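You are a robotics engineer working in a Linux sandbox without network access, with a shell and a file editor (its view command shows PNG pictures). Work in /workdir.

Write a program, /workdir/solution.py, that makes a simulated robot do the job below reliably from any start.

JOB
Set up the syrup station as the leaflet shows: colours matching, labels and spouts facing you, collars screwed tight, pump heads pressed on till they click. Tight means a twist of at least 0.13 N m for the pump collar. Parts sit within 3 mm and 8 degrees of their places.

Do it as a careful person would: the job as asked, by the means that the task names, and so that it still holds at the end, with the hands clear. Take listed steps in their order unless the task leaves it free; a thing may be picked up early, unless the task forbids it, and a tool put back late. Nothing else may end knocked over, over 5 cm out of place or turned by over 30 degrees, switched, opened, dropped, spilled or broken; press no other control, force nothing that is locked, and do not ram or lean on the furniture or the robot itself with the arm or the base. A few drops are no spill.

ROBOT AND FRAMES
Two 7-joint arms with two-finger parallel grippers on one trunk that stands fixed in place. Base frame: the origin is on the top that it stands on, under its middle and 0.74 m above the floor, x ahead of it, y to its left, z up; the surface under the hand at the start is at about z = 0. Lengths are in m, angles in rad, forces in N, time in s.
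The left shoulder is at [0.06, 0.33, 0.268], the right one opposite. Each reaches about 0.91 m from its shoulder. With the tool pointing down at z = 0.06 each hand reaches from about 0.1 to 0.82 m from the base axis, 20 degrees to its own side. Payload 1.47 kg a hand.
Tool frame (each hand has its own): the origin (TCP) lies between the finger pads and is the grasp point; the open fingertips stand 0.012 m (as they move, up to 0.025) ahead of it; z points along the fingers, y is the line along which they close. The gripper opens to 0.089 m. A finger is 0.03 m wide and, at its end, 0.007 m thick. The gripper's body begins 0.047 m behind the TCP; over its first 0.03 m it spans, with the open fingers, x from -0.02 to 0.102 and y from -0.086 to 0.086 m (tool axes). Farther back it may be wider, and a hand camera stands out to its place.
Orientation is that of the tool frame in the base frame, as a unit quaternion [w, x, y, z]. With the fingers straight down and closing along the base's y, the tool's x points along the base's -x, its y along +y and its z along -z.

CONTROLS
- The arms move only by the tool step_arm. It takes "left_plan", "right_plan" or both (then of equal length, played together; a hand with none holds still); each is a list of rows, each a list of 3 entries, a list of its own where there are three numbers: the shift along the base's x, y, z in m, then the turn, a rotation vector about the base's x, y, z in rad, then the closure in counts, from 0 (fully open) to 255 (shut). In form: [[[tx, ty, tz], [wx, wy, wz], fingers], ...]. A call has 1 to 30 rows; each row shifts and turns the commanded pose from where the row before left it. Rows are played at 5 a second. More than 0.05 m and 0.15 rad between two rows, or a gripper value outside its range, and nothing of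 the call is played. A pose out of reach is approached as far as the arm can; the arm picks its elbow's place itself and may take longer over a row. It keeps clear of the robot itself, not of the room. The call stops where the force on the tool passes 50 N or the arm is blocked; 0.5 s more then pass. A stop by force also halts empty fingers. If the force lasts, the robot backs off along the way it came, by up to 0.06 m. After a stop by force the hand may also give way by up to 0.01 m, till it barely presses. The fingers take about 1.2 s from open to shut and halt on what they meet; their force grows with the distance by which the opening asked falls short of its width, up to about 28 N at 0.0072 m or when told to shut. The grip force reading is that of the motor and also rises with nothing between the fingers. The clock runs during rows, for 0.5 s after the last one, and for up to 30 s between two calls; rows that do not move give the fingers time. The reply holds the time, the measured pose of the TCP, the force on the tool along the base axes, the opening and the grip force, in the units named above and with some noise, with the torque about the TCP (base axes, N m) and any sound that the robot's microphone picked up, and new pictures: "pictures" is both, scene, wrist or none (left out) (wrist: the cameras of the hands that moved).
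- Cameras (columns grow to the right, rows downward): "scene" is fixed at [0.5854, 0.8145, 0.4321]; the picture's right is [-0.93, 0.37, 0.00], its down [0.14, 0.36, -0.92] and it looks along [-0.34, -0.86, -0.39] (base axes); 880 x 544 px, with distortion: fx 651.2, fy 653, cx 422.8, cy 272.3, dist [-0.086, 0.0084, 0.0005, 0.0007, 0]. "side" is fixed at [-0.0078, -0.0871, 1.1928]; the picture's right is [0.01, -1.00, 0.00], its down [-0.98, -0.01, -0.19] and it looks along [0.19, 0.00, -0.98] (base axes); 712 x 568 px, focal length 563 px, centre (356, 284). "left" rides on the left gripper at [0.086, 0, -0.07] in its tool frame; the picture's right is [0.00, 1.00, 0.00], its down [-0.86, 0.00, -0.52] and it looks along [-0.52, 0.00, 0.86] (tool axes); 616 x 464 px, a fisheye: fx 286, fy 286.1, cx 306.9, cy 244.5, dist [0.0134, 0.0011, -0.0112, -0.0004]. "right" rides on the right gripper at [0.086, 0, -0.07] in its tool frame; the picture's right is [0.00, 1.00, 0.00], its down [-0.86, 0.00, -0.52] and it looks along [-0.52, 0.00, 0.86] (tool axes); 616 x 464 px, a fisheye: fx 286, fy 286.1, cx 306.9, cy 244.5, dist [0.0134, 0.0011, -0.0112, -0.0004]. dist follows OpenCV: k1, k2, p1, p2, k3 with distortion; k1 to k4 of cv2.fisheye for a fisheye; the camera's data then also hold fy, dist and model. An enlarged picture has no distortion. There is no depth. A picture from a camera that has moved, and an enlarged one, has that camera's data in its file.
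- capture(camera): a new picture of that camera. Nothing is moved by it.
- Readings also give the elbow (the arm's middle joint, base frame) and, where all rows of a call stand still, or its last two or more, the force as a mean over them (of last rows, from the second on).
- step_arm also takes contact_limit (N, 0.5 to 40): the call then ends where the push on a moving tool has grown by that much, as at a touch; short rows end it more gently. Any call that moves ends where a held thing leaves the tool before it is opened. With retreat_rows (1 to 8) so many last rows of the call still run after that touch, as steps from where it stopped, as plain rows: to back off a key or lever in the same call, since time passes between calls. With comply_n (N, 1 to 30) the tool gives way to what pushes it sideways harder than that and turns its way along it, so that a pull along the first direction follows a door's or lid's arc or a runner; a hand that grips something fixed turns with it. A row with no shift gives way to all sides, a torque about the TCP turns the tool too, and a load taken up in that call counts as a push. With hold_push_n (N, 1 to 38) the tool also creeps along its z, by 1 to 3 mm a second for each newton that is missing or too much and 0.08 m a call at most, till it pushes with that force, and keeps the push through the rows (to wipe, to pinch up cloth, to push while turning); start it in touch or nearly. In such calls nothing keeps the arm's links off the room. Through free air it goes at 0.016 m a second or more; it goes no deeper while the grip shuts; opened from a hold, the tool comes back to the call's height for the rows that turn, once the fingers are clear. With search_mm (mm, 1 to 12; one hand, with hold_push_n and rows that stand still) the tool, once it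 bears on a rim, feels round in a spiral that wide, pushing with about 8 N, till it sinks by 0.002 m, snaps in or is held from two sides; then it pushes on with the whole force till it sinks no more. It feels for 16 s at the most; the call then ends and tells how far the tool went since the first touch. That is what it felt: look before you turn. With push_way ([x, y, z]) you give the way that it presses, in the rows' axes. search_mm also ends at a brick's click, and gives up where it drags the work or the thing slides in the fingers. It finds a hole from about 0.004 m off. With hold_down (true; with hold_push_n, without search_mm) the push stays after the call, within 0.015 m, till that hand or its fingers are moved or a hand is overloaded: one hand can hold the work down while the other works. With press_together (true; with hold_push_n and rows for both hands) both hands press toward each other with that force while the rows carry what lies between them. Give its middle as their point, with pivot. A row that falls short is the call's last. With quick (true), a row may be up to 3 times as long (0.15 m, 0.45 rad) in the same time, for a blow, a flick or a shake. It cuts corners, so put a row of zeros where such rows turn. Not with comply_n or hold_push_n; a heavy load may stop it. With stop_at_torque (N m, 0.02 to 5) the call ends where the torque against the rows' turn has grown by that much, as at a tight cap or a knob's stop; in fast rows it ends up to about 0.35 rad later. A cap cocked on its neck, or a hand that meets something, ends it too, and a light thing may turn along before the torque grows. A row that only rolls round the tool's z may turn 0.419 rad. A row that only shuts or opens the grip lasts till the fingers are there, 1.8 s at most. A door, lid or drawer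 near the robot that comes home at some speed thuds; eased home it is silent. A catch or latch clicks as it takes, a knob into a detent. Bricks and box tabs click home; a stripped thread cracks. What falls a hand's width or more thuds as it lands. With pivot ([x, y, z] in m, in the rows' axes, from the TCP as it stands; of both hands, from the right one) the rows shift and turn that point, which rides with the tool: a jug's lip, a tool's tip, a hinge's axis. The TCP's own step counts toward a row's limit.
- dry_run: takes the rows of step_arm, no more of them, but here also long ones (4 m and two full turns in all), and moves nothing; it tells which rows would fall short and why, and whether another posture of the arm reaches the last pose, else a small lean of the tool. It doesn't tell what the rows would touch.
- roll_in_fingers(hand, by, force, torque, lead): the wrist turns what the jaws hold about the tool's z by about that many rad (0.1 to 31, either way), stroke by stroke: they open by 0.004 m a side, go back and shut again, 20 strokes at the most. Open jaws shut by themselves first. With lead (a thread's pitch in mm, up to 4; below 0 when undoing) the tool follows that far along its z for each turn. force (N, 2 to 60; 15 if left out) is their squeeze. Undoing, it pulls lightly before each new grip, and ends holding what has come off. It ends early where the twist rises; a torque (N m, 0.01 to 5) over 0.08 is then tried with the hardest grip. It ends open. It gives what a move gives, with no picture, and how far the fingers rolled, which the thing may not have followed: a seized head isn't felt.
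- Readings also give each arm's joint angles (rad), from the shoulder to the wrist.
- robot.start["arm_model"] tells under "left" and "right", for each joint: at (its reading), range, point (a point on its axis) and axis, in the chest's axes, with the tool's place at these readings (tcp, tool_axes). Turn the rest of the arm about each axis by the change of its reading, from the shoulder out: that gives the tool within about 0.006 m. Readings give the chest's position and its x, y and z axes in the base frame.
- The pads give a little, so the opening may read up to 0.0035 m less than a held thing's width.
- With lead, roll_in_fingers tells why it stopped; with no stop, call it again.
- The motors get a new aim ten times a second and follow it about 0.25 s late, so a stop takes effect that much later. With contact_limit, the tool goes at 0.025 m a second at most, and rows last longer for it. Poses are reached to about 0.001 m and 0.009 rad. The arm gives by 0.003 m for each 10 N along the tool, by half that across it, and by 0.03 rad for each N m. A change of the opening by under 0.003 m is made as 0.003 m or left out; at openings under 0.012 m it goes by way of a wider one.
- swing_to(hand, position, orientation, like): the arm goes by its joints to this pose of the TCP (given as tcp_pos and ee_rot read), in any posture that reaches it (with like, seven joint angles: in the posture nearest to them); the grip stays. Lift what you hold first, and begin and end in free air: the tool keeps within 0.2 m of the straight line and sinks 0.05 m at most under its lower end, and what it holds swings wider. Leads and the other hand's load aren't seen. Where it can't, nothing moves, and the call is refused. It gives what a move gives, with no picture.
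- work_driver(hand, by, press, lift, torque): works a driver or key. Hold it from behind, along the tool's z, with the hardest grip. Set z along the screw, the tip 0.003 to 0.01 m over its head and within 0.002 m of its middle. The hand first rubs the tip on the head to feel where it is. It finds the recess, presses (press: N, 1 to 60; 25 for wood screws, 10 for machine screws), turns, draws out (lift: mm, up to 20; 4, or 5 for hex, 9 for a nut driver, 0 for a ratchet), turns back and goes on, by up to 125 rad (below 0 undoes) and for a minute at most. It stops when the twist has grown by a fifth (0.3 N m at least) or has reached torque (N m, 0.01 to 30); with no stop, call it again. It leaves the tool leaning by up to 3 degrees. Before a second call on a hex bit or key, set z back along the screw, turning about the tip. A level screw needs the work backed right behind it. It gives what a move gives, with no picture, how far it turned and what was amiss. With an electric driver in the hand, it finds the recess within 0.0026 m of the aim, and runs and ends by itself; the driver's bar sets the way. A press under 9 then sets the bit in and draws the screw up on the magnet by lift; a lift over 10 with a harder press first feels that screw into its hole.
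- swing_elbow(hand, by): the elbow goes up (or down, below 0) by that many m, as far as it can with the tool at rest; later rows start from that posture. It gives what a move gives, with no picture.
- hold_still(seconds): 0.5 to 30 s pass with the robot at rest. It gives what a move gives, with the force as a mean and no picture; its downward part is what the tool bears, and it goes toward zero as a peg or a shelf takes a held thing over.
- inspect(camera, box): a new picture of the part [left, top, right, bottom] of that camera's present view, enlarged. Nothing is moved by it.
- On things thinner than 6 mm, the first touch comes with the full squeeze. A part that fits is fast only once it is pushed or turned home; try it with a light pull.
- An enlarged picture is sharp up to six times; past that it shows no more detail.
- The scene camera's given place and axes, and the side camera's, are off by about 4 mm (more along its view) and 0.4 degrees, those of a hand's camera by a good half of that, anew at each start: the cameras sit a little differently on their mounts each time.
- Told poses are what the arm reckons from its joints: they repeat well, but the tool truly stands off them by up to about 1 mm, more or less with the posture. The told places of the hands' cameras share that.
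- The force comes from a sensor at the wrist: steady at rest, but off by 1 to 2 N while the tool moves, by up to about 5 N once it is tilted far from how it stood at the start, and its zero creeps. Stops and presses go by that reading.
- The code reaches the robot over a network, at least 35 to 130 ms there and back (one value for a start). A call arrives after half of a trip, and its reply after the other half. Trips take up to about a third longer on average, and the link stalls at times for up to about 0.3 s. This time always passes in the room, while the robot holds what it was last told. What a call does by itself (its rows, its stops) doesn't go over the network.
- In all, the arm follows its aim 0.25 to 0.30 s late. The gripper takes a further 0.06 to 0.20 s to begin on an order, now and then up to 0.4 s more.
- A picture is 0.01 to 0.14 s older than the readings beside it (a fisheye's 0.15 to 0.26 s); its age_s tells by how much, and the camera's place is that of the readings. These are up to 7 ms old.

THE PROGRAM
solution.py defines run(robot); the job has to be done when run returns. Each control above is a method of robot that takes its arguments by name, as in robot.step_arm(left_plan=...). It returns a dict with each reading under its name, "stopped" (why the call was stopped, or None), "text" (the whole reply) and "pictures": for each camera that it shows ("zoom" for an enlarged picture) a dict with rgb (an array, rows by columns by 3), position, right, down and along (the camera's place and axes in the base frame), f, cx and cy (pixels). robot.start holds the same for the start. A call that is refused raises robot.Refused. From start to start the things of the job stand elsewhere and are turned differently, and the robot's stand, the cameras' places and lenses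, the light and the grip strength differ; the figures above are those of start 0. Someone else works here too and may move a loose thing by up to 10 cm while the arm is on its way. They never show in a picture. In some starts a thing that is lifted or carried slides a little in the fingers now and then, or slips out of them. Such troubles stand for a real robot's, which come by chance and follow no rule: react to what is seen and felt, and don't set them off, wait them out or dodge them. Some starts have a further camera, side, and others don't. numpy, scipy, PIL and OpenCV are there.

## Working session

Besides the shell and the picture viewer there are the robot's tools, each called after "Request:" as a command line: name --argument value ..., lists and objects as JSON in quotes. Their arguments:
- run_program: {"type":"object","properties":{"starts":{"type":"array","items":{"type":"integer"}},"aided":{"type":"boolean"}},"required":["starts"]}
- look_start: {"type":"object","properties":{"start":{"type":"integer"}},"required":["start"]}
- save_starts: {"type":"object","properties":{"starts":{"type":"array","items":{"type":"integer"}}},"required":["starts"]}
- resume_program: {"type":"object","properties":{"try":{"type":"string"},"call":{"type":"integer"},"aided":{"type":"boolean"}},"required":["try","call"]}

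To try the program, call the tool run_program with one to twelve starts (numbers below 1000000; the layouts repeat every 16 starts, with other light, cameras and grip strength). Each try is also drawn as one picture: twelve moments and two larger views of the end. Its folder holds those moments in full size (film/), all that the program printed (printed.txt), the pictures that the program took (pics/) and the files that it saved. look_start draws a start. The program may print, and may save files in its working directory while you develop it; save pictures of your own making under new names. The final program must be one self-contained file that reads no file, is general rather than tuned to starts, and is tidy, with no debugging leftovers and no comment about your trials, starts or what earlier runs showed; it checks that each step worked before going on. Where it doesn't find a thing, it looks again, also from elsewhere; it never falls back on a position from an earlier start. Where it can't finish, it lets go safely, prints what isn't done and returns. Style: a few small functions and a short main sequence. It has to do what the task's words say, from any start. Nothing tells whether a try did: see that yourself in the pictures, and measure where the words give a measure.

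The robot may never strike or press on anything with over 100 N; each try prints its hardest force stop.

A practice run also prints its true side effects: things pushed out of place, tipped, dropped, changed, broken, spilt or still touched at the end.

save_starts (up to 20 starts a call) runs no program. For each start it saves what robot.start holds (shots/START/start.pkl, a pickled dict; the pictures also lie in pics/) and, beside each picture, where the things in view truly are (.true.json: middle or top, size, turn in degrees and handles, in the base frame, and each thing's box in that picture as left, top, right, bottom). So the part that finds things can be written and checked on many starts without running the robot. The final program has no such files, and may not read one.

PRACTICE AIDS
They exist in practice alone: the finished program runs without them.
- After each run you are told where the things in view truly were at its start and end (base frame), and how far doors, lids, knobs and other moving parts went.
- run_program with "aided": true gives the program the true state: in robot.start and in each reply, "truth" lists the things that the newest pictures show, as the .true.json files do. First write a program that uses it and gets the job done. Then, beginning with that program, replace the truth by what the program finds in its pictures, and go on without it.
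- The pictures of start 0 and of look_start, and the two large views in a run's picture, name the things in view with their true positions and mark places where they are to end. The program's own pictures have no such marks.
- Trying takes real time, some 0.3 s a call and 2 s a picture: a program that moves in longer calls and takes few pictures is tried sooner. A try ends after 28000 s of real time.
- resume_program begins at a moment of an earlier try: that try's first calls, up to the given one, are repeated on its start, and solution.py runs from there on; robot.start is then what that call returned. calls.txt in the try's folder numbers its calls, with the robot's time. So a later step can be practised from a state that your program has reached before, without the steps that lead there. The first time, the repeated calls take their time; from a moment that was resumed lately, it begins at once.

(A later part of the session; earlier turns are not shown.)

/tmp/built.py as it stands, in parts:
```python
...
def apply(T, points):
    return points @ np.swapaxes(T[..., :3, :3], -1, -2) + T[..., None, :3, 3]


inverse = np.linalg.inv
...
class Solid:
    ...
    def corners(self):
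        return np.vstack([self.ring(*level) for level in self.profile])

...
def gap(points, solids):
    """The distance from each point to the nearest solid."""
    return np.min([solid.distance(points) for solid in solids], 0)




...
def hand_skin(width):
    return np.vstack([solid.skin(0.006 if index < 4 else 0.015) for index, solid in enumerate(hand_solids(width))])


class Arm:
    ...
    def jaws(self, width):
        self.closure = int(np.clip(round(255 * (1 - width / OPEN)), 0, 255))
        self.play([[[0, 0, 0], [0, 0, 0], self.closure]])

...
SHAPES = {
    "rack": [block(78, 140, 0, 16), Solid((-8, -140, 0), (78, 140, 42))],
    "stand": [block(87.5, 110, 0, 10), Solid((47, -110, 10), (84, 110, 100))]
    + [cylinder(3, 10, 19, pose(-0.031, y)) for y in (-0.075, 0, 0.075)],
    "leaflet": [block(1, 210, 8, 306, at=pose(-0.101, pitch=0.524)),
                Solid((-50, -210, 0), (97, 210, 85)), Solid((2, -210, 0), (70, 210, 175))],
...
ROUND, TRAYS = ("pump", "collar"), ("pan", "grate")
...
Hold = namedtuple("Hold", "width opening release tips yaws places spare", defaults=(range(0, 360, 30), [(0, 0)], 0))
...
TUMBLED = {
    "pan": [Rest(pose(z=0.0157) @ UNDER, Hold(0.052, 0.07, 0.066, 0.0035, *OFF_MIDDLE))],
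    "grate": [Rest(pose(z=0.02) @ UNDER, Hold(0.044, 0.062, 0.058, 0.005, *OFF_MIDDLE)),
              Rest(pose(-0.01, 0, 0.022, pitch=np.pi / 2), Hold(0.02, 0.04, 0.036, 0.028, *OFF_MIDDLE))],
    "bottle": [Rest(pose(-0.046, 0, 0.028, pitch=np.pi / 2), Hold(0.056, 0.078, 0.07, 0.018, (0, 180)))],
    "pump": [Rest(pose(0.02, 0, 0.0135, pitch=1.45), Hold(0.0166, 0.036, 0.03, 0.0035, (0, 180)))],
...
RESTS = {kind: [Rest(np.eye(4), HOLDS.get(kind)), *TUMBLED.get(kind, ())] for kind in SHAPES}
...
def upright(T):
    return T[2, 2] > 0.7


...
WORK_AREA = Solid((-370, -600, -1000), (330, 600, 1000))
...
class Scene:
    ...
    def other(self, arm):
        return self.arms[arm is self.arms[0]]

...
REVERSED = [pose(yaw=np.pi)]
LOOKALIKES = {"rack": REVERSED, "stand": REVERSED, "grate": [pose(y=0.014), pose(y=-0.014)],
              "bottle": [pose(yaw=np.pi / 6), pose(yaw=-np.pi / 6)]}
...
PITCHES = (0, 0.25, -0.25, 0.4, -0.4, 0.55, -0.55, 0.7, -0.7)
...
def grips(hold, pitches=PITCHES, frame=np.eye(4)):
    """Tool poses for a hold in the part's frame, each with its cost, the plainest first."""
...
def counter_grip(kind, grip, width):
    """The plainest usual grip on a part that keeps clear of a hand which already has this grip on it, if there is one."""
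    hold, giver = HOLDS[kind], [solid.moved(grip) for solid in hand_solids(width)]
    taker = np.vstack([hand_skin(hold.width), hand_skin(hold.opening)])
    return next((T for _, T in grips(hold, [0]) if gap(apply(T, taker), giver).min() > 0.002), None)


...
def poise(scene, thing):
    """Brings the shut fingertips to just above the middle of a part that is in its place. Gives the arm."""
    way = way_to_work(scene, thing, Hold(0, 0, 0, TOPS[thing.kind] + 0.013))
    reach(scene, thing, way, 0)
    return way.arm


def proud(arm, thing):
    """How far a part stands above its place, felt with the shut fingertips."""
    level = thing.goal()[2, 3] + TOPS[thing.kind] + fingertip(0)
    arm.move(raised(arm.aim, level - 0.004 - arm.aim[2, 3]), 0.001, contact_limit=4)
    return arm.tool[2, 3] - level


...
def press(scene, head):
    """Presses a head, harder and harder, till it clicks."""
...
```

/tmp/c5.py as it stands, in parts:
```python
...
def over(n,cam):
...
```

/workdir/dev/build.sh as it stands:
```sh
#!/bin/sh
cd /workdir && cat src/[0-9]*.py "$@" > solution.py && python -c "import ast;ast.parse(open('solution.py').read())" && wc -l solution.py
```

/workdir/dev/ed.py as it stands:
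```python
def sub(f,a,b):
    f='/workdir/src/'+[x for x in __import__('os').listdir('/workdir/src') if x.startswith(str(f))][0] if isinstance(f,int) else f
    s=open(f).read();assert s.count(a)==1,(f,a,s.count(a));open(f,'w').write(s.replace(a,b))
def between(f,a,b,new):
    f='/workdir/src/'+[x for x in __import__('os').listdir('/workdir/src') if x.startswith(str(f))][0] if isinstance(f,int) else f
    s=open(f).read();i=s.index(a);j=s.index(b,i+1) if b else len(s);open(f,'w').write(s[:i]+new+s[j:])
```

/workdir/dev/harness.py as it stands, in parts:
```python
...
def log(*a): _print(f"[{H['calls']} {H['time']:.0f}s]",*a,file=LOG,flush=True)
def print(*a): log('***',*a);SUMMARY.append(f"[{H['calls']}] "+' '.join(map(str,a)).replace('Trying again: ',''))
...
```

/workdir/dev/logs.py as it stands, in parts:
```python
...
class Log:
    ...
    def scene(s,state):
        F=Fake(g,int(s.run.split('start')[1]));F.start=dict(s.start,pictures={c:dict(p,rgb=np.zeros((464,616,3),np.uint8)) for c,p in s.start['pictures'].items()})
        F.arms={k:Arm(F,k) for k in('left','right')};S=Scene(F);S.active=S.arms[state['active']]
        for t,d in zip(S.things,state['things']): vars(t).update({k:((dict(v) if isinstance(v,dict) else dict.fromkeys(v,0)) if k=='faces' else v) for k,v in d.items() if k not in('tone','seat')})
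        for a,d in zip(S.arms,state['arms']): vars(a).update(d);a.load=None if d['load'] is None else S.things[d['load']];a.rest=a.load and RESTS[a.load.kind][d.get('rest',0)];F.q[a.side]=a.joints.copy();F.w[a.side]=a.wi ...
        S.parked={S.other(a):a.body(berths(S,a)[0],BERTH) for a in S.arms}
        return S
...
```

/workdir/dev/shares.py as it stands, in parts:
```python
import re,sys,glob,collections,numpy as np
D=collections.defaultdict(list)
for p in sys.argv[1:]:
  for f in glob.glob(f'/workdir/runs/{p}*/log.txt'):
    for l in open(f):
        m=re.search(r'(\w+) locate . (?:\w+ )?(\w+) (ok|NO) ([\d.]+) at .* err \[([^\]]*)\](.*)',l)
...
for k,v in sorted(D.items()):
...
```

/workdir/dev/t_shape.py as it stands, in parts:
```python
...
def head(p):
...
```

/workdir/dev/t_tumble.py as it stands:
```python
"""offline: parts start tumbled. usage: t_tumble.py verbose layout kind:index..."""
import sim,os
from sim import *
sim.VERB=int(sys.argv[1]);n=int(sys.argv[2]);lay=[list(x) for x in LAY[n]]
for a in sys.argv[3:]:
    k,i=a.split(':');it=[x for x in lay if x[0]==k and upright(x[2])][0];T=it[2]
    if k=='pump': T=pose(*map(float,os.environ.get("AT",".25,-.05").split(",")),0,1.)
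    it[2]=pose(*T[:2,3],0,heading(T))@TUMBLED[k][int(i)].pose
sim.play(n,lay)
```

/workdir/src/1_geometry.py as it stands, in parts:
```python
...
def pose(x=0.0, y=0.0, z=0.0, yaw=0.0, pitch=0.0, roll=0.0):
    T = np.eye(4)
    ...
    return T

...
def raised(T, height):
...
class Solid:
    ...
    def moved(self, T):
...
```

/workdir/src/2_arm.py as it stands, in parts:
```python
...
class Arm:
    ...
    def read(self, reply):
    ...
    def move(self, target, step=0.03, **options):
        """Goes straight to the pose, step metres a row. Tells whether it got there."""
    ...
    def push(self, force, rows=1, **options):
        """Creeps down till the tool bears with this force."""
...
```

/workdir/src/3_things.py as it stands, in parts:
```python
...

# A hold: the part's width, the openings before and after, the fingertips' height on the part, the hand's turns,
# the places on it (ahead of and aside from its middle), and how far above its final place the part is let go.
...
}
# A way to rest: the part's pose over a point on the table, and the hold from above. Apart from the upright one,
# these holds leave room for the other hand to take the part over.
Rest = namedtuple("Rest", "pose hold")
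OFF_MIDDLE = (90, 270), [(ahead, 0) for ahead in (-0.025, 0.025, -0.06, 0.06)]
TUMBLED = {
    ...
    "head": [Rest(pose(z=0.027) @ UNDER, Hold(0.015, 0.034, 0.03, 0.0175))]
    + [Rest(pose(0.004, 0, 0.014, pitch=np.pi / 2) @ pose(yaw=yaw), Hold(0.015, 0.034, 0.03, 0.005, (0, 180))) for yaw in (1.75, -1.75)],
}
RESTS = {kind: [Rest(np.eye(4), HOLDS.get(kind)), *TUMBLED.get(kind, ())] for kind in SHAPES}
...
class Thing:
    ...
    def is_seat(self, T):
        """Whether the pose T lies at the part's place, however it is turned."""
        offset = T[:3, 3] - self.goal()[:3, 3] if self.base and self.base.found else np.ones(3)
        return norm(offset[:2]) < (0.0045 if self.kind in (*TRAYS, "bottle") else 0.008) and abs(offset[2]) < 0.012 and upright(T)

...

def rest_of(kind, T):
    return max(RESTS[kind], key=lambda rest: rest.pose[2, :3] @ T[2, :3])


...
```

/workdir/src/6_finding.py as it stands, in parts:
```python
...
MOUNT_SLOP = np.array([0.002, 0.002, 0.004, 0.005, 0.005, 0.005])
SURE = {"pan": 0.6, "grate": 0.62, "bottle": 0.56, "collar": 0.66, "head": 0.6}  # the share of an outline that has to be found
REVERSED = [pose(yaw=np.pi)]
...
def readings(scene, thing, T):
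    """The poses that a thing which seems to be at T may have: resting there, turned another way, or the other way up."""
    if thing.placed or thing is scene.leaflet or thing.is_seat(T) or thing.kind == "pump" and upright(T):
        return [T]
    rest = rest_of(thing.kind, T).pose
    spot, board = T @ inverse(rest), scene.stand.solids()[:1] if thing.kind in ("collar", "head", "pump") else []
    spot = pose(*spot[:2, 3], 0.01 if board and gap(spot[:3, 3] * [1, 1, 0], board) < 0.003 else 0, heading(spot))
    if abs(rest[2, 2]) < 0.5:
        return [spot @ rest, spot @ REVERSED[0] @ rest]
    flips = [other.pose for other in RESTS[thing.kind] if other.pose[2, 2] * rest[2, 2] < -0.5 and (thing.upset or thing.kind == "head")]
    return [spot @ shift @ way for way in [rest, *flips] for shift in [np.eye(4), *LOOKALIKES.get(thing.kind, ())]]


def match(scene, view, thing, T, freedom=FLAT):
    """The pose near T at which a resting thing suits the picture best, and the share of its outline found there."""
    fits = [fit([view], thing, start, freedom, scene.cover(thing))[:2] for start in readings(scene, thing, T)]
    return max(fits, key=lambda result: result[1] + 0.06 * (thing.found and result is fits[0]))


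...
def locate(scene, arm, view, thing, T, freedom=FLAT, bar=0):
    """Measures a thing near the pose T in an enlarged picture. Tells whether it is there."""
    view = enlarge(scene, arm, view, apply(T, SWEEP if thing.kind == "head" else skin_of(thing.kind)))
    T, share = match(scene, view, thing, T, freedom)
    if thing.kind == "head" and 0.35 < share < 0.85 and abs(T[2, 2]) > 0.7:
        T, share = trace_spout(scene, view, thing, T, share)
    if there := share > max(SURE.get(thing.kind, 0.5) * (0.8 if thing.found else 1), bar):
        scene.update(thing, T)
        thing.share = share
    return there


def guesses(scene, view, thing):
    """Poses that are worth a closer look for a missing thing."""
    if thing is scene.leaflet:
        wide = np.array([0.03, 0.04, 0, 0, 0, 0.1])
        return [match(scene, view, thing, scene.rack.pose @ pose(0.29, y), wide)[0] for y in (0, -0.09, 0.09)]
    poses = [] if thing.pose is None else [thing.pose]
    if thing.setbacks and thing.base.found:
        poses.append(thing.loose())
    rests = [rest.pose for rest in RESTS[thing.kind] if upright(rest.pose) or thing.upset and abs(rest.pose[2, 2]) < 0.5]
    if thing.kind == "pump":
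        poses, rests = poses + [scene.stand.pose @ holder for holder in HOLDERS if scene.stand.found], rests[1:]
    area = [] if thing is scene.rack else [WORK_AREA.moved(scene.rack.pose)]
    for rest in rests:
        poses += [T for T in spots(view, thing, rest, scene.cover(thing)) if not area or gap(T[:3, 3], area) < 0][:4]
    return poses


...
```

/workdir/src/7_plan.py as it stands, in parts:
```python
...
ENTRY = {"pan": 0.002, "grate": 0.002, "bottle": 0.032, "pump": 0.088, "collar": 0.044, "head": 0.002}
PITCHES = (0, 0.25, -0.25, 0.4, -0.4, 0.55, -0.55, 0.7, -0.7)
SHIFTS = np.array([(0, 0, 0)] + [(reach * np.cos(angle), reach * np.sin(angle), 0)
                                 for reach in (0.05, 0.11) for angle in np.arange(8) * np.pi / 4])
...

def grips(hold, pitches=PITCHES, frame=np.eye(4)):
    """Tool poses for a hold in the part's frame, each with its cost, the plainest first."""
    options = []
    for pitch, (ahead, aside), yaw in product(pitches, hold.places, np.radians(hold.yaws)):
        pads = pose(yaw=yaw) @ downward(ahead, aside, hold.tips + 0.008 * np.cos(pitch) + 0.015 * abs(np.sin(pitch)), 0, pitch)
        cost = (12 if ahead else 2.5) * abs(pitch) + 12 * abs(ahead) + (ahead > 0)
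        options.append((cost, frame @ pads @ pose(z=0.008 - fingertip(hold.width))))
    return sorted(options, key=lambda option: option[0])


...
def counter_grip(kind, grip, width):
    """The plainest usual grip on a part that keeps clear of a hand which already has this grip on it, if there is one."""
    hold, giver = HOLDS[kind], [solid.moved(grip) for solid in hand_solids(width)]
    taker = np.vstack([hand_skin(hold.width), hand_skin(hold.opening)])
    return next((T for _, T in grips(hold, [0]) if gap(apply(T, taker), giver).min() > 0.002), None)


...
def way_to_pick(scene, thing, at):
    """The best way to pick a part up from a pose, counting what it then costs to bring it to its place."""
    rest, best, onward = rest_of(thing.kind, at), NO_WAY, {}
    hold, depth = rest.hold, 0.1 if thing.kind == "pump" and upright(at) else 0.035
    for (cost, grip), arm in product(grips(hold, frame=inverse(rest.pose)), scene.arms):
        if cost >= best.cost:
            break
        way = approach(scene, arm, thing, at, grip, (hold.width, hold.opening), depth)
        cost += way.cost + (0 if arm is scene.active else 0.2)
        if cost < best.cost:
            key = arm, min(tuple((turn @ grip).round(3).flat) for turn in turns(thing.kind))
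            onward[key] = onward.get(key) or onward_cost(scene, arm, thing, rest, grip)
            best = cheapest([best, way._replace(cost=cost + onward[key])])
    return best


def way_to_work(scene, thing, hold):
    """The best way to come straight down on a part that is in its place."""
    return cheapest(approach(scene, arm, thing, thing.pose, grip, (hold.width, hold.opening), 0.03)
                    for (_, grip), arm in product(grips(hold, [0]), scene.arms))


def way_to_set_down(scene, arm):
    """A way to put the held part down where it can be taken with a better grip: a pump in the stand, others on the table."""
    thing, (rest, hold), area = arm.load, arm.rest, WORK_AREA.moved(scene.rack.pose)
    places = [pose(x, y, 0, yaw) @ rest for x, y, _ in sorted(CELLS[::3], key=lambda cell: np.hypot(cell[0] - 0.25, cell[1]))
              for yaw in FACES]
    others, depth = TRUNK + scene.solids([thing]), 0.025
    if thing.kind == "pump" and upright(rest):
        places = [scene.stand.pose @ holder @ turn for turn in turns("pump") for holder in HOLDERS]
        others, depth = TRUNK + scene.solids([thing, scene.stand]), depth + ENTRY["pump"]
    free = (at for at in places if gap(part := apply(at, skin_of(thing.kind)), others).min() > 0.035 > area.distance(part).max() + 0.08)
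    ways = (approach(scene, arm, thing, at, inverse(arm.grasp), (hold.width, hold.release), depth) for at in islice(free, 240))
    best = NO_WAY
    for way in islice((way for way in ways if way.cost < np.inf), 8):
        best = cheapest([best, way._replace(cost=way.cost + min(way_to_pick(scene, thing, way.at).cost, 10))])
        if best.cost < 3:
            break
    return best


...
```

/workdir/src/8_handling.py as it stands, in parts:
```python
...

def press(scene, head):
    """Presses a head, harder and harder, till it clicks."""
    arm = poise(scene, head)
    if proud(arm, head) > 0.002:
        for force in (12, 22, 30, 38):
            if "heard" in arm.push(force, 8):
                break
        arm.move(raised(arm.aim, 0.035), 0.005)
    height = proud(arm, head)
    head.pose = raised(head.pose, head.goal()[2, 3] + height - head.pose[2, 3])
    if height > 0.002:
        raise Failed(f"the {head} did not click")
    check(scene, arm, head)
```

```bash
. /workdir/dev/env; cd /workdir; cat > /tmp/e.py <<'E'
from ed import *
sub(3,'''< (0.0045 if self.kind in (*TRAYS, "bottle") else 0.008) and abs(offset[2]) < 0.012 and upright(T)''','''< 0.012 and abs(offset[2]) < 0.012 and upright(T)''')
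between(3,'# A way to rest:','OFF_MIDDLE =','''# A way to rest: the part's pose over a point on the table, and the hold from above. Apart from the upright one, these
# holds leave room for the other hand to take the part over; where one doesn't, the part is first laid down another way.
Rest = namedtuple("Rest", "pose hold laid", defaults=[None])
SOCKET = Hold(0.015, 0.034, 0.03, 0.0035, (0, 180))
LEVEL = [(pose(0.004, 0, 0.014, pitch=np.pi / 2) @ pose(yaw=yaw), pose(0.0087, 0, 0.007, pitch=1.17) @ pose(yaw=yaw)) for yaw in (1.74, -1.74)]
''')
sub(3,'''    + [Rest(pose(0.004, 0, 0.014, pitch=np.pi / 2) @ pose(yaw=yaw), Hold(0.015, 0.034, 0.03, 0.005, (0, 180))) for yaw in (1.75, -1.75)],
''','''    + [Rest(ON_DISC @ side, SOCKET) for side in SIDES] + [Rest(ON_SOCKET @ side, SOCKET, ON_DISC @ side) for side in SIDES],
''')
between(3,'LEVEL = [','OFF_MIDDLE =','''ON_DISC, ON_SOCKET = pose(0.004, 0, 0.014, pitch=np.pi / 2), pose(0.0087, 0, 0.007, pitch=1.17)
SIDES = [pose(yaw=1.74), pose(yaw=-1.74)]
''')
sub(7,'''    thing, (rest, hold), area = arm.load, arm.rest, WORK_AREA.moved(scene.rack.pose)
''','''    thing, hold, area = arm.load, arm.rest.hold, WORK_AREA.moved(scene.rack.pose)
    rest = arm.rest.pose if arm.rest.laid is None else arm.rest.laid
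''')
sub(6,'''        return [spot @ rest, spot @ REVERSED[0] @ rest]
''','''        return [spot @ REVERSED[0] @ rest] + [spot @ other.pose for other in RESTS[thing.kind] if other.pose[2] @ rest[2] > 0.8]
''')
sub(6,'''        return [spot @ REVERSED[0] @ rest] + [spot @ other.pose for other in RESTS[thing.kind] if other.pose[2] @ rest[2] > 0.8]
''','''        near = [other.pose for other in RESTS[thing.kind] if other.pose is not rest and other.pose[2] @ rest[2] > 0.8]
        return [spot @ way for way in [rest, REVERSED[0] @ rest, *near]]
''')
sub(6,'"bottle": 0.56, "collar"','"bottle": 0.56, "pump": 0.68, "collar"')
sub(6,'''SURE = {"pan": 0.6, "grate": 0.62, "bottle": 0.56, "pump": 0.68, "collar": 0.66, "head": 0.6}  # the share of an outline that has to be found''','''# The share of a thing's outline that has to be found.
SURE = {"pan": 0.6, "grate": 0.62, "bottle": 0.56, "pump": 0.68, "collar": 0.66, "head": 0.6}''')
between(8,'def press(','    height = proud(arm, head)\n    head.pose','''def press(scene, head):
    """Presses a head, harder and harder, till it clicks."""
    arm = poise(scene, head)
    above = arm.aim
    if proud(arm, head) > 0.002:
        for force in (12, 20, 26, 32, 38, 38):
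            if "heard" in arm.push(force, 8, comply_n=1.5):
                break
        arm.move(raised(arm.aim, 0.045), 0.005)
        arm.aim = arm.tool  # the arm has sprung back
        arm.move(above, 0.005)
''')
s=open('/workdir/src/1_geometry.py').read().rstrip('\n')+'\n';open('/workdir/src/1_geometry.py','w').write(s)
E
python /tmp/e.py; head -3 src/2_arm.py | cat -A | cut -c1-50; dev/build.sh; cd dev; timeout 500 python sim.py 0 7 0; timeout 300 python t_tumble.py 1 3 head:3 | tail -22
```

```text
$
$
# ------------------------------------------------
1640 solution.py
7 cpu 70 calls 1233 sim 1441 | !: the rack can't be made out under the yellow bottle | !: the rack can't be made out under the yellow bottle | !: the rack can't be made out under the yellow bottle | The syrup station is set up.
0 cpu 45 calls 1073 sim 1230 | The syrup station is set up.
   pump: r c0.0 p0 sw0.0 sh0 [ 0.35 -0.  ]
   pump: r c0.4 p0 sw0.0 sh0 [ 0.35 -0.36]
   pump: r c0.0 p0 sw0.0 sh0 [ 0.35 -0.09]
   collar: r c0.1 p0 sw0.0 sh0 [ 0.43 -0.19]
   collar: r c0.0 p0 sw0.0 sh0 [0.35 0.09]
   collar: l c0.0 p0 sw0.0 sh0 [0.35 0.09]
   collar: r c0.2 p0 sw0.0 sh0 [0.17 0.1 ]
   collar: r c0.0 p0 sw0.0 sh0 [0.35 0.  ]
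   collar: l c0.0 p0 sw0.0 sh0 [0.35 0.  ]
   collar: l c0.7 p14 sw0.0 sh0 [0.14 0.01]
   collar: l c0.0 p14 sw0.0 sh0 [ 0.35 -0.09]
   collar: r c0.0 p0 sw0.0 sh0 [ 0.35 -0.09]
   red head: r c2.5 p32 sw0.0 sh0 [ 0.37 -0.45]
   red head: l c0.2 p0 sw0.0 sh0 [0.35 0.09]
   red head: r c0.0 p0 sw0.0 sh0 [0.35 0.09]
   green head: l c1.3 p0 sw0.0 sh0 [ 0.27 -0.26]
   green head: l c0.2 p0 sw0.0 sh0 [ 0.35 -0.  ]
   green head: r c0.0 p0 sw0.0 sh0 [ 0.35 -0.  ]
   yellow head: r c0.2 p0 sw0.0 sh0 [0.45 0.06]
   yellow head: r c0.2 p0 sw0.0 sh0 [ 0.35 -0.09]
   yellow head: l c0.0 p0 sw0.0 sh0 [ 0.35 -0.09]
   The syrup station is set up.
```

```bash
. /workdir/dev/env; cd /workdir; cat > /tmp/e.py <<'E'
from ed import *
sub(7,'PITCHES = (0, 0.25, -0.25, 0.4, -0.4, 0.55, -0.55, 0.7, -0.7)\n','')
between(3,'# A hold:','ALONG =','''# A hold: the part's width, the openings before and after, the fingertips' height on the part, the hand's turns, the
# places on it (ahead of and aside from its middle), how far above its final place it is let go, and the hand's leans.
Hold = namedtuple("Hold", "width opening release tips yaws places spare pitches",
                  defaults=(range(0, 360, 30), [(0, 0)], 0, (0, 0.25, -0.25, 0.4, -0.4, 0.55, -0.55, 0.7, -0.7)))
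''')
sub(3,'SOCKET = Hold(0.015, 0.034, 0.03, 0.0035, (0, 180))','SOCKET = Hold(0.015, 0.034, 0.03, 0.003, (0, 180), pitches=[0])')
sub(7,'def grips(hold, pitches=PITCHES, frame=np.eye(4)):','def grips(hold, frame=np.eye(4)):')
sub(7,'product(pitches, hold.places','product(hold.pitches, hold.places')
sub(7,'for _, T in grips(hold, [0])','for _, T in grips(hold._replace(pitches=[0]))')
sub(7,'product(grips(hold, [0]), scene.arms)','product(grips(hold._replace(pitches=[0])), scene.arms)')
sub(7,'grips(hold, frame=inverse(rest.pose))','grips(hold, inverse(rest.pose))')
E
python /tmp/e.py; dev/build.sh; cd dev;  timeout 300 python t_tumble.py 1 3 head:3 | tail -14 | head -9; timeout 300 python t_tumble.py 1 9 head:4 | grep -i "head\|!\|syrup"
cat > /workdir/dev/drop.py <<'E'

# ---- dev: lets each part of the kinds in DROP fall once, from a random height of its first lift
DROPPED=set();_withdraw=withdraw;DR=np.random.default_rng()
def withdraw(arm):
    t=arm.load
    if t and arm.way_out and t not in DROPPED and upright(arm.rest.pose) and DR.random()<DROP.get(t.kind,0):
        h=DR.uniform(*dict(bottle=(.025,.07),pump=(.03,.15)).get(t.kind,(.03,.13)));log('DROP',t,'from %.0f'%(h*1e3))
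        arm.move(raised(arm.aim,h),.01);c=arm.closure;arm.jaws(arm.rest.hold.opening);arm.jaws(max(arm.rest.hold.width-.012,0))
    if t: DROPPED.add(t)
    _withdraw(arm)
E
```

```text
1640 solution.py
   red head: NONE
   !: there is no room to handle the red head
   red head: NONE
   !: there is no room to handle the red head
   red head: NONE
   !: there is no room to handle the red head
   red head: NONE
   !: there is no room to handle the red head
   red head: NONE
   Looking again for: red head
   red head: NONE
   !: there is no room to handle the red head
   green head: l c0.0 p0 sw0.0 sh0 [ 0.41 -0.08]
   green head: l c0.0 p0 sw0.0 sh0 [0.35 0.25]
   green head: r c0.3 p0 sw0.0 sh5 [0.35 0.25]
   yellow head: r c1.5 p14 sw0.0 sh5 [0.18 0.27]
   yellow head: r c0.2 p14 sw0.0 sh0 [0.34 0.16]
   yellow head: l c0.0 p0 sw0.0 sh0 [0.35 0.16]
   red head: NONE
   !: there is no room to handle the red head
   red head: NONE
   !: there is no room to handle the red head
   red head: NONE
   !: there is no room to handle the red head
   red head: NONE
   !: there is no room to handle the red head
   red head: NONE
   !: there is no room to handle the red head
   red head: NONE
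   !: there is no room to handle the red head
   red head: NONE
   !: there is no room to handle the red head
   red head: NONE
   !: there is no room to handle the red head
   red head: NONE
   !: there is no room to handle the red head
   red head: NONE
   !: there is no room to handle the red head
   red head: NONE
   !: there is no room to handle the red head
   red head: NONE
   !: there is no room to handle the red head
   red head: NONE
   !: there is no room to handle the red head
   red head: NONE
   !: there is no room to handle the red head
   red head: NONE
   !: there is no room to handle the red head
   red head: NONE
   !: there is no room to handle the red head
   red head: NONE
   !: there is no room to handle the red head
   red head: NONE
   !: there is no room to handle the red head
   red head: NONE
   !: there is no room to handle the red head
   red head: NONE
   !: there is no room to handle the red head
   red head: NONE
   !: there is no room to handle the red head
   red head: NONE
   !: there is no room to handle the red head
   red head: NONE
   !: there is no room to handle the red head
   red head: NONE
   !: there is no room to handle the red head
   red head: NONE
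   !: there is no room to handle the red head
   red head: NONE
   !: there is no room to handle the red head
   red head: NONE
   !: there is no room to handle the red head
   red head: NONE
   !: there is no room to handle the red head
   red head: NONE
   !: there is no room to handle the red head
   red head: NONE
   !: there is no room to handle the red head
   red head: NONE
   !: there is no room to handle the red head
   red head: NONE
   !: there is no room to handle the red head
   red head: NONE
   !: there is no room to handle the red head
   red head: NONE
   !: there is no room to handle the red head
   red head: NONE
   !: there is no room to handle the red head
   red head: NONE
   !: there is no room to handle the red head
   red head: NONE
   !: there is no room to handle the red head
   red head: NONE
   !: there is no room to handle the red head
   red head: NONE
   !: there is no room to handle the red head
   red head: NONE
   !: there is no room to handle the red head
   red head: NONE
   !: there is no room to handle the red head
   red head: NONE
   !: there is no room to handle the red head
   red head: NONE
   !: there is no room to handle the red head
   red head: NONE
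   !: there is no room to handle the red head
   red head: NONE
   !: there is no room to handle the red head
   red head: NONE
   !: there is no room to handle the red head
   red head: NONE
   !: there is no room to handle the red head
   red head: NONE
   !: there is no room to handle the red head
   red head: NONE
   !: there is no room to handle the red head
   red head: NONE
   !: there is no room to handle the red head
   red head: NONE
   !: there is no room to handle the red head
   red head: NONE
   !: there is no room to handle the red head
   red head: NONE
   !: there is no room to handle the red head
   red head: NONE
   !: there is no room to handle the red head
   red head: NONE
   !: there is no room to handle the red head
   red head: NONE
   !: there is no room to handle the red head
   red head: NONE
   !: there is no room to handle the red head
   red head: NONE
   !: there is no room to handle the red head
   red head: NONE
   !: there is no room to handle the red head
   red head: NONE
   !: there is no room to handle the red head
   red head: NONE
   !: there is no room to handle the red head
   red head: NONE
   !: there is no room to handle the red head
   red head: NONE
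   !: there is no room to handle the red head
   red head: NONE
   !: there is no room to handle the red head
   red head: NONE
   !: there is no room to handle the red head
   red head: NONE
   !: there is no room to handle the red head
   red head: NONE
   !: there is no room to handle the red head
   red head: NONE
   !: there is no room to handle the red head
   Stopped: the red head won't go into its place
   Not done: red head
```

```bash
. /workdir/dev/env; cd /workdir; cat > /tmp/e.py <<'E'
from ed import *
between(3,'# A way to rest:','OFF_MIDDLE =','''# A way to rest: the part's pose over a point on the table, and the hold from above. Apart from the upright one,
# these holds leave room for the other hand to take the part over.
Rest = namedtuple("Rest", "pose hold")
''')
sub(3,'''    + [Rest(ON_DISC @ side, SOCKET) for side in SIDES] + [Rest(ON_SOCKET @ side, SOCKET, ON_DISC @ side) for side in SIDES],
''','''    + [Rest(pose(0.034, 0.0198 * np.sin(side * roll), z, 0, pitch, side * roll), Hold(0.007, 0.028, 0.022, 0.003, (0, 180)))
       for z, pitch, roll in ((0.007, -0.145, 1.166), (0.014, -0.19, np.pi / 2)) for side in (1, -1)],
''')
sub(7,'''    thing, hold, area = arm.load, arm.rest.hold, WORK_AREA.moved(scene.rack.pose)
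    rest = arm.rest.pose if arm.rest.laid is None else arm.rest.laid
''','''    thing, (rest, hold), area = arm.load, arm.rest, WORK_AREA.moved(scene.rack.pose)
''')
sub(3,'''# A hold: the part's width, the openings before and after, the fingertips' height on the part, the hand's turns, the
# places on it (ahead of and aside from its middle), how far above its final place it is let go, and the hand's leans.
Hold = namedtuple("Hold", "width opening release tips yaws places spare pitches",
                  defaults=(range(0, 360, 30), [(0, 0)], 0, (0, 0.25, -0.25, 0.4, -0.4, 0.55, -0.55, 0.7, -0.7)))
''','''# A hold: the part's width, the openings before and after, the fingertips' height on the part, the hand's turns,
# the places on it (ahead of and aside from its middle), and how far above its final place the part is let go.
Hold = namedtuple("Hold", "width opening release tips yaws places spare", defaults=(range(0, 360, 30), [(0, 0)], 0))
''')
sub(7,'SHIFTS = ','PITCHES = (0, 0.25, -0.25, 0.4, -0.4, 0.55, -0.55, 0.7, -0.7)\nSHIFTS = ')
sub(7,'def grips(hold, frame=np.eye(4)):','def grips(hold, pitches=PITCHES, frame=np.eye(4)):')
sub(7,'product(hold.pitches, hold.places','product(pitches, hold.places')
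sub(7,'for _, T in grips(hold._replace(pitches=[0]))','for _, T in grips(hold, [0])')
sub(7,'product(grips(hold._replace(pitches=[0])), scene.arms)','product(grips(hold, [0]), scene.arms)')
sub(7,'grips(hold, inverse(rest.pose))','grips(hold, frame=inverse(rest.pose))')
E
python /tmp/e.py; dev/build.sh; cd dev; cat > /tmp/t.py <<'E'
from logs import *
for kind in TUMBLED:
  for i,r in enumerate(TUMBLED[kind]):
    pts=apply(r.pose,np.vstack([s.corners() for s in SHAPES[kind]]));out=[]
    for p in PITCHES:
      for c,T in grips(r.hold,[p],inverse(r.pose))[:2]:
        own=gap(apply(T,hand_skin(r.hold.opening)),SHAPES[kind]).min()
        if own>.001 and counter_grip(kind,T,r.hold.width) is not None: out.append(f'{p}')
    print(kind,i,'low %.1f'%(pts[:,2].min()*1e3),*out)
E
python /tmp/t.py
```

```text
1637 solution.py
pan 0 low -0.0 0 0 0.25 0.25 -0.25 -0.25 0.4 0.4 -0.4 -0.4 0.55 0.55 -0.55 -0.55 0.7 0.7 -0.7 -0.7
grate 0 low -0.0 0 0 0.25 0.25 -0.25 -0.25 0.4 0.4 -0.4 -0.4 0.55 0.55 -0.55 -0.55 0.7 0.7 -0.7 -0.7
grate 1 low 0.0 0 0 0.25 0.25 -0.25 -0.25 0.4 0.4 -0.4 -0.4 0.55 0.55 -0.55 -0.55 0.7 0.7 -0.7 -0.7
bottle 0 low 0.0 0 0 0.25 -0.25 0.4 -0.4 0.55 -0.55 0.7 -0.7
pump 0 low -0.1 0 0 0.25 -0.25 -0.25 0.4 -0.4 -0.4 0.55 -0.55 0.7 -0.7
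collar 0 low -0.0 0 0 0.25 0.25 -0.25 -0.25 0.4 0.4 -0.4 -0.4 0.55 0.55 -0.55 -0.55 0.7 0.7 -0.7 -0.7
collar 1 low 0.0 0 0.25 -0.25 -0.25 0.4 -0.4 0.55 -0.55 0.7 -0.7
head 0 low 0.0 0 0 0.25 0.25 -0.25 -0.25 0.4 0.4 -0.4 -0.4 0.55 0.55 -0.55 -0.55 0.7 0.7 -0.7 -0.7
head 1 low -0.4 0.25 -0.25 0.4 -0.4 0.55 -0.55 0.7 -0.7
head 2 low -0.4 0.25 -0.25 0.4 -0.4 0.55 -0.55 0.7 -0.7
head 3 low -0.1 0 0 0.25 -0.25 0.4 -0.4 0.55 -0.55 0.7 -0.7
head 4 low -0.1 0 0 0.25 -0.25 0.4 -0.4 0.55 -0.55 0.7 -0.7
```

```bash
. /workdir/dev/env; cd /workdir; cat > /tmp/e.py <<'E'
from ed import *
between(6,'    if abs(rest[2, 2]) < 0.5:\n        near','\n\ndef match','''    flips = [other.pose for other in RESTS[thing.kind] if other.pose is not rest and lying(other.pose) == lying(rest)]
    shifts = [np.eye(4), *(REVERSED if lying(rest) else LOOKALIKES.get(thing.kind, ()))]
    return [spot @ shift @ way for way in [rest, *flips * (thing.upset or thing.kind == "head")] for shift in shifts]
''')
sub(3,'def rest_of(','''def lying(T):
    return abs(T[2, 2]) < 0.5


def rest_of(''')
sub(6,'if upright(rest.pose) or thing.upset and abs(rest.pose[2, 2]) < 0.5]','if upright(rest.pose) or thing.upset and lying(rest.pose)]')
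sub(6,'0.35 < share < 0.85 and abs(T[2, 2]) > 0.7:','0.35 < share < 0.85 and not lying(T):')
E
python /tmp/e.py; dev/build.sh; cd dev;  timeout 300 python t_tumble.py 1 3 head:1 | grep -i "red head\|!\|syrup" | sort | uniq -c | head; timeout 300 python t_tumble.py 1 9 head:2 | grep -i "red head\|!\|syrup" | sort | uniq -c | head
```

```text
1639 solution.py
      1    Looking again for: red head
      1    The syrup station is set up.
      1    red head: l c0.0 p0 sw0.0 sh0 [0.35 0.09]
      1    red head: r c0.0 p0 sw0.0 sh0 [0.35 0.09]
      1    red head: r c2.2 p40 sw0.0 sh0 [ 0.37 -0.45]
     69    !: there is no room to handle the red head
      1    Looking again for: red head
      1    Not done: red head
      1    Stopped: the red head won't go into its place
     69    red head: NONE
```

```bash
. /workdir/dev/env; cd /workdir; cp -r src bak/src_028; dev/build.sh dev/harness.py
```

```text
1758 solution.py
```

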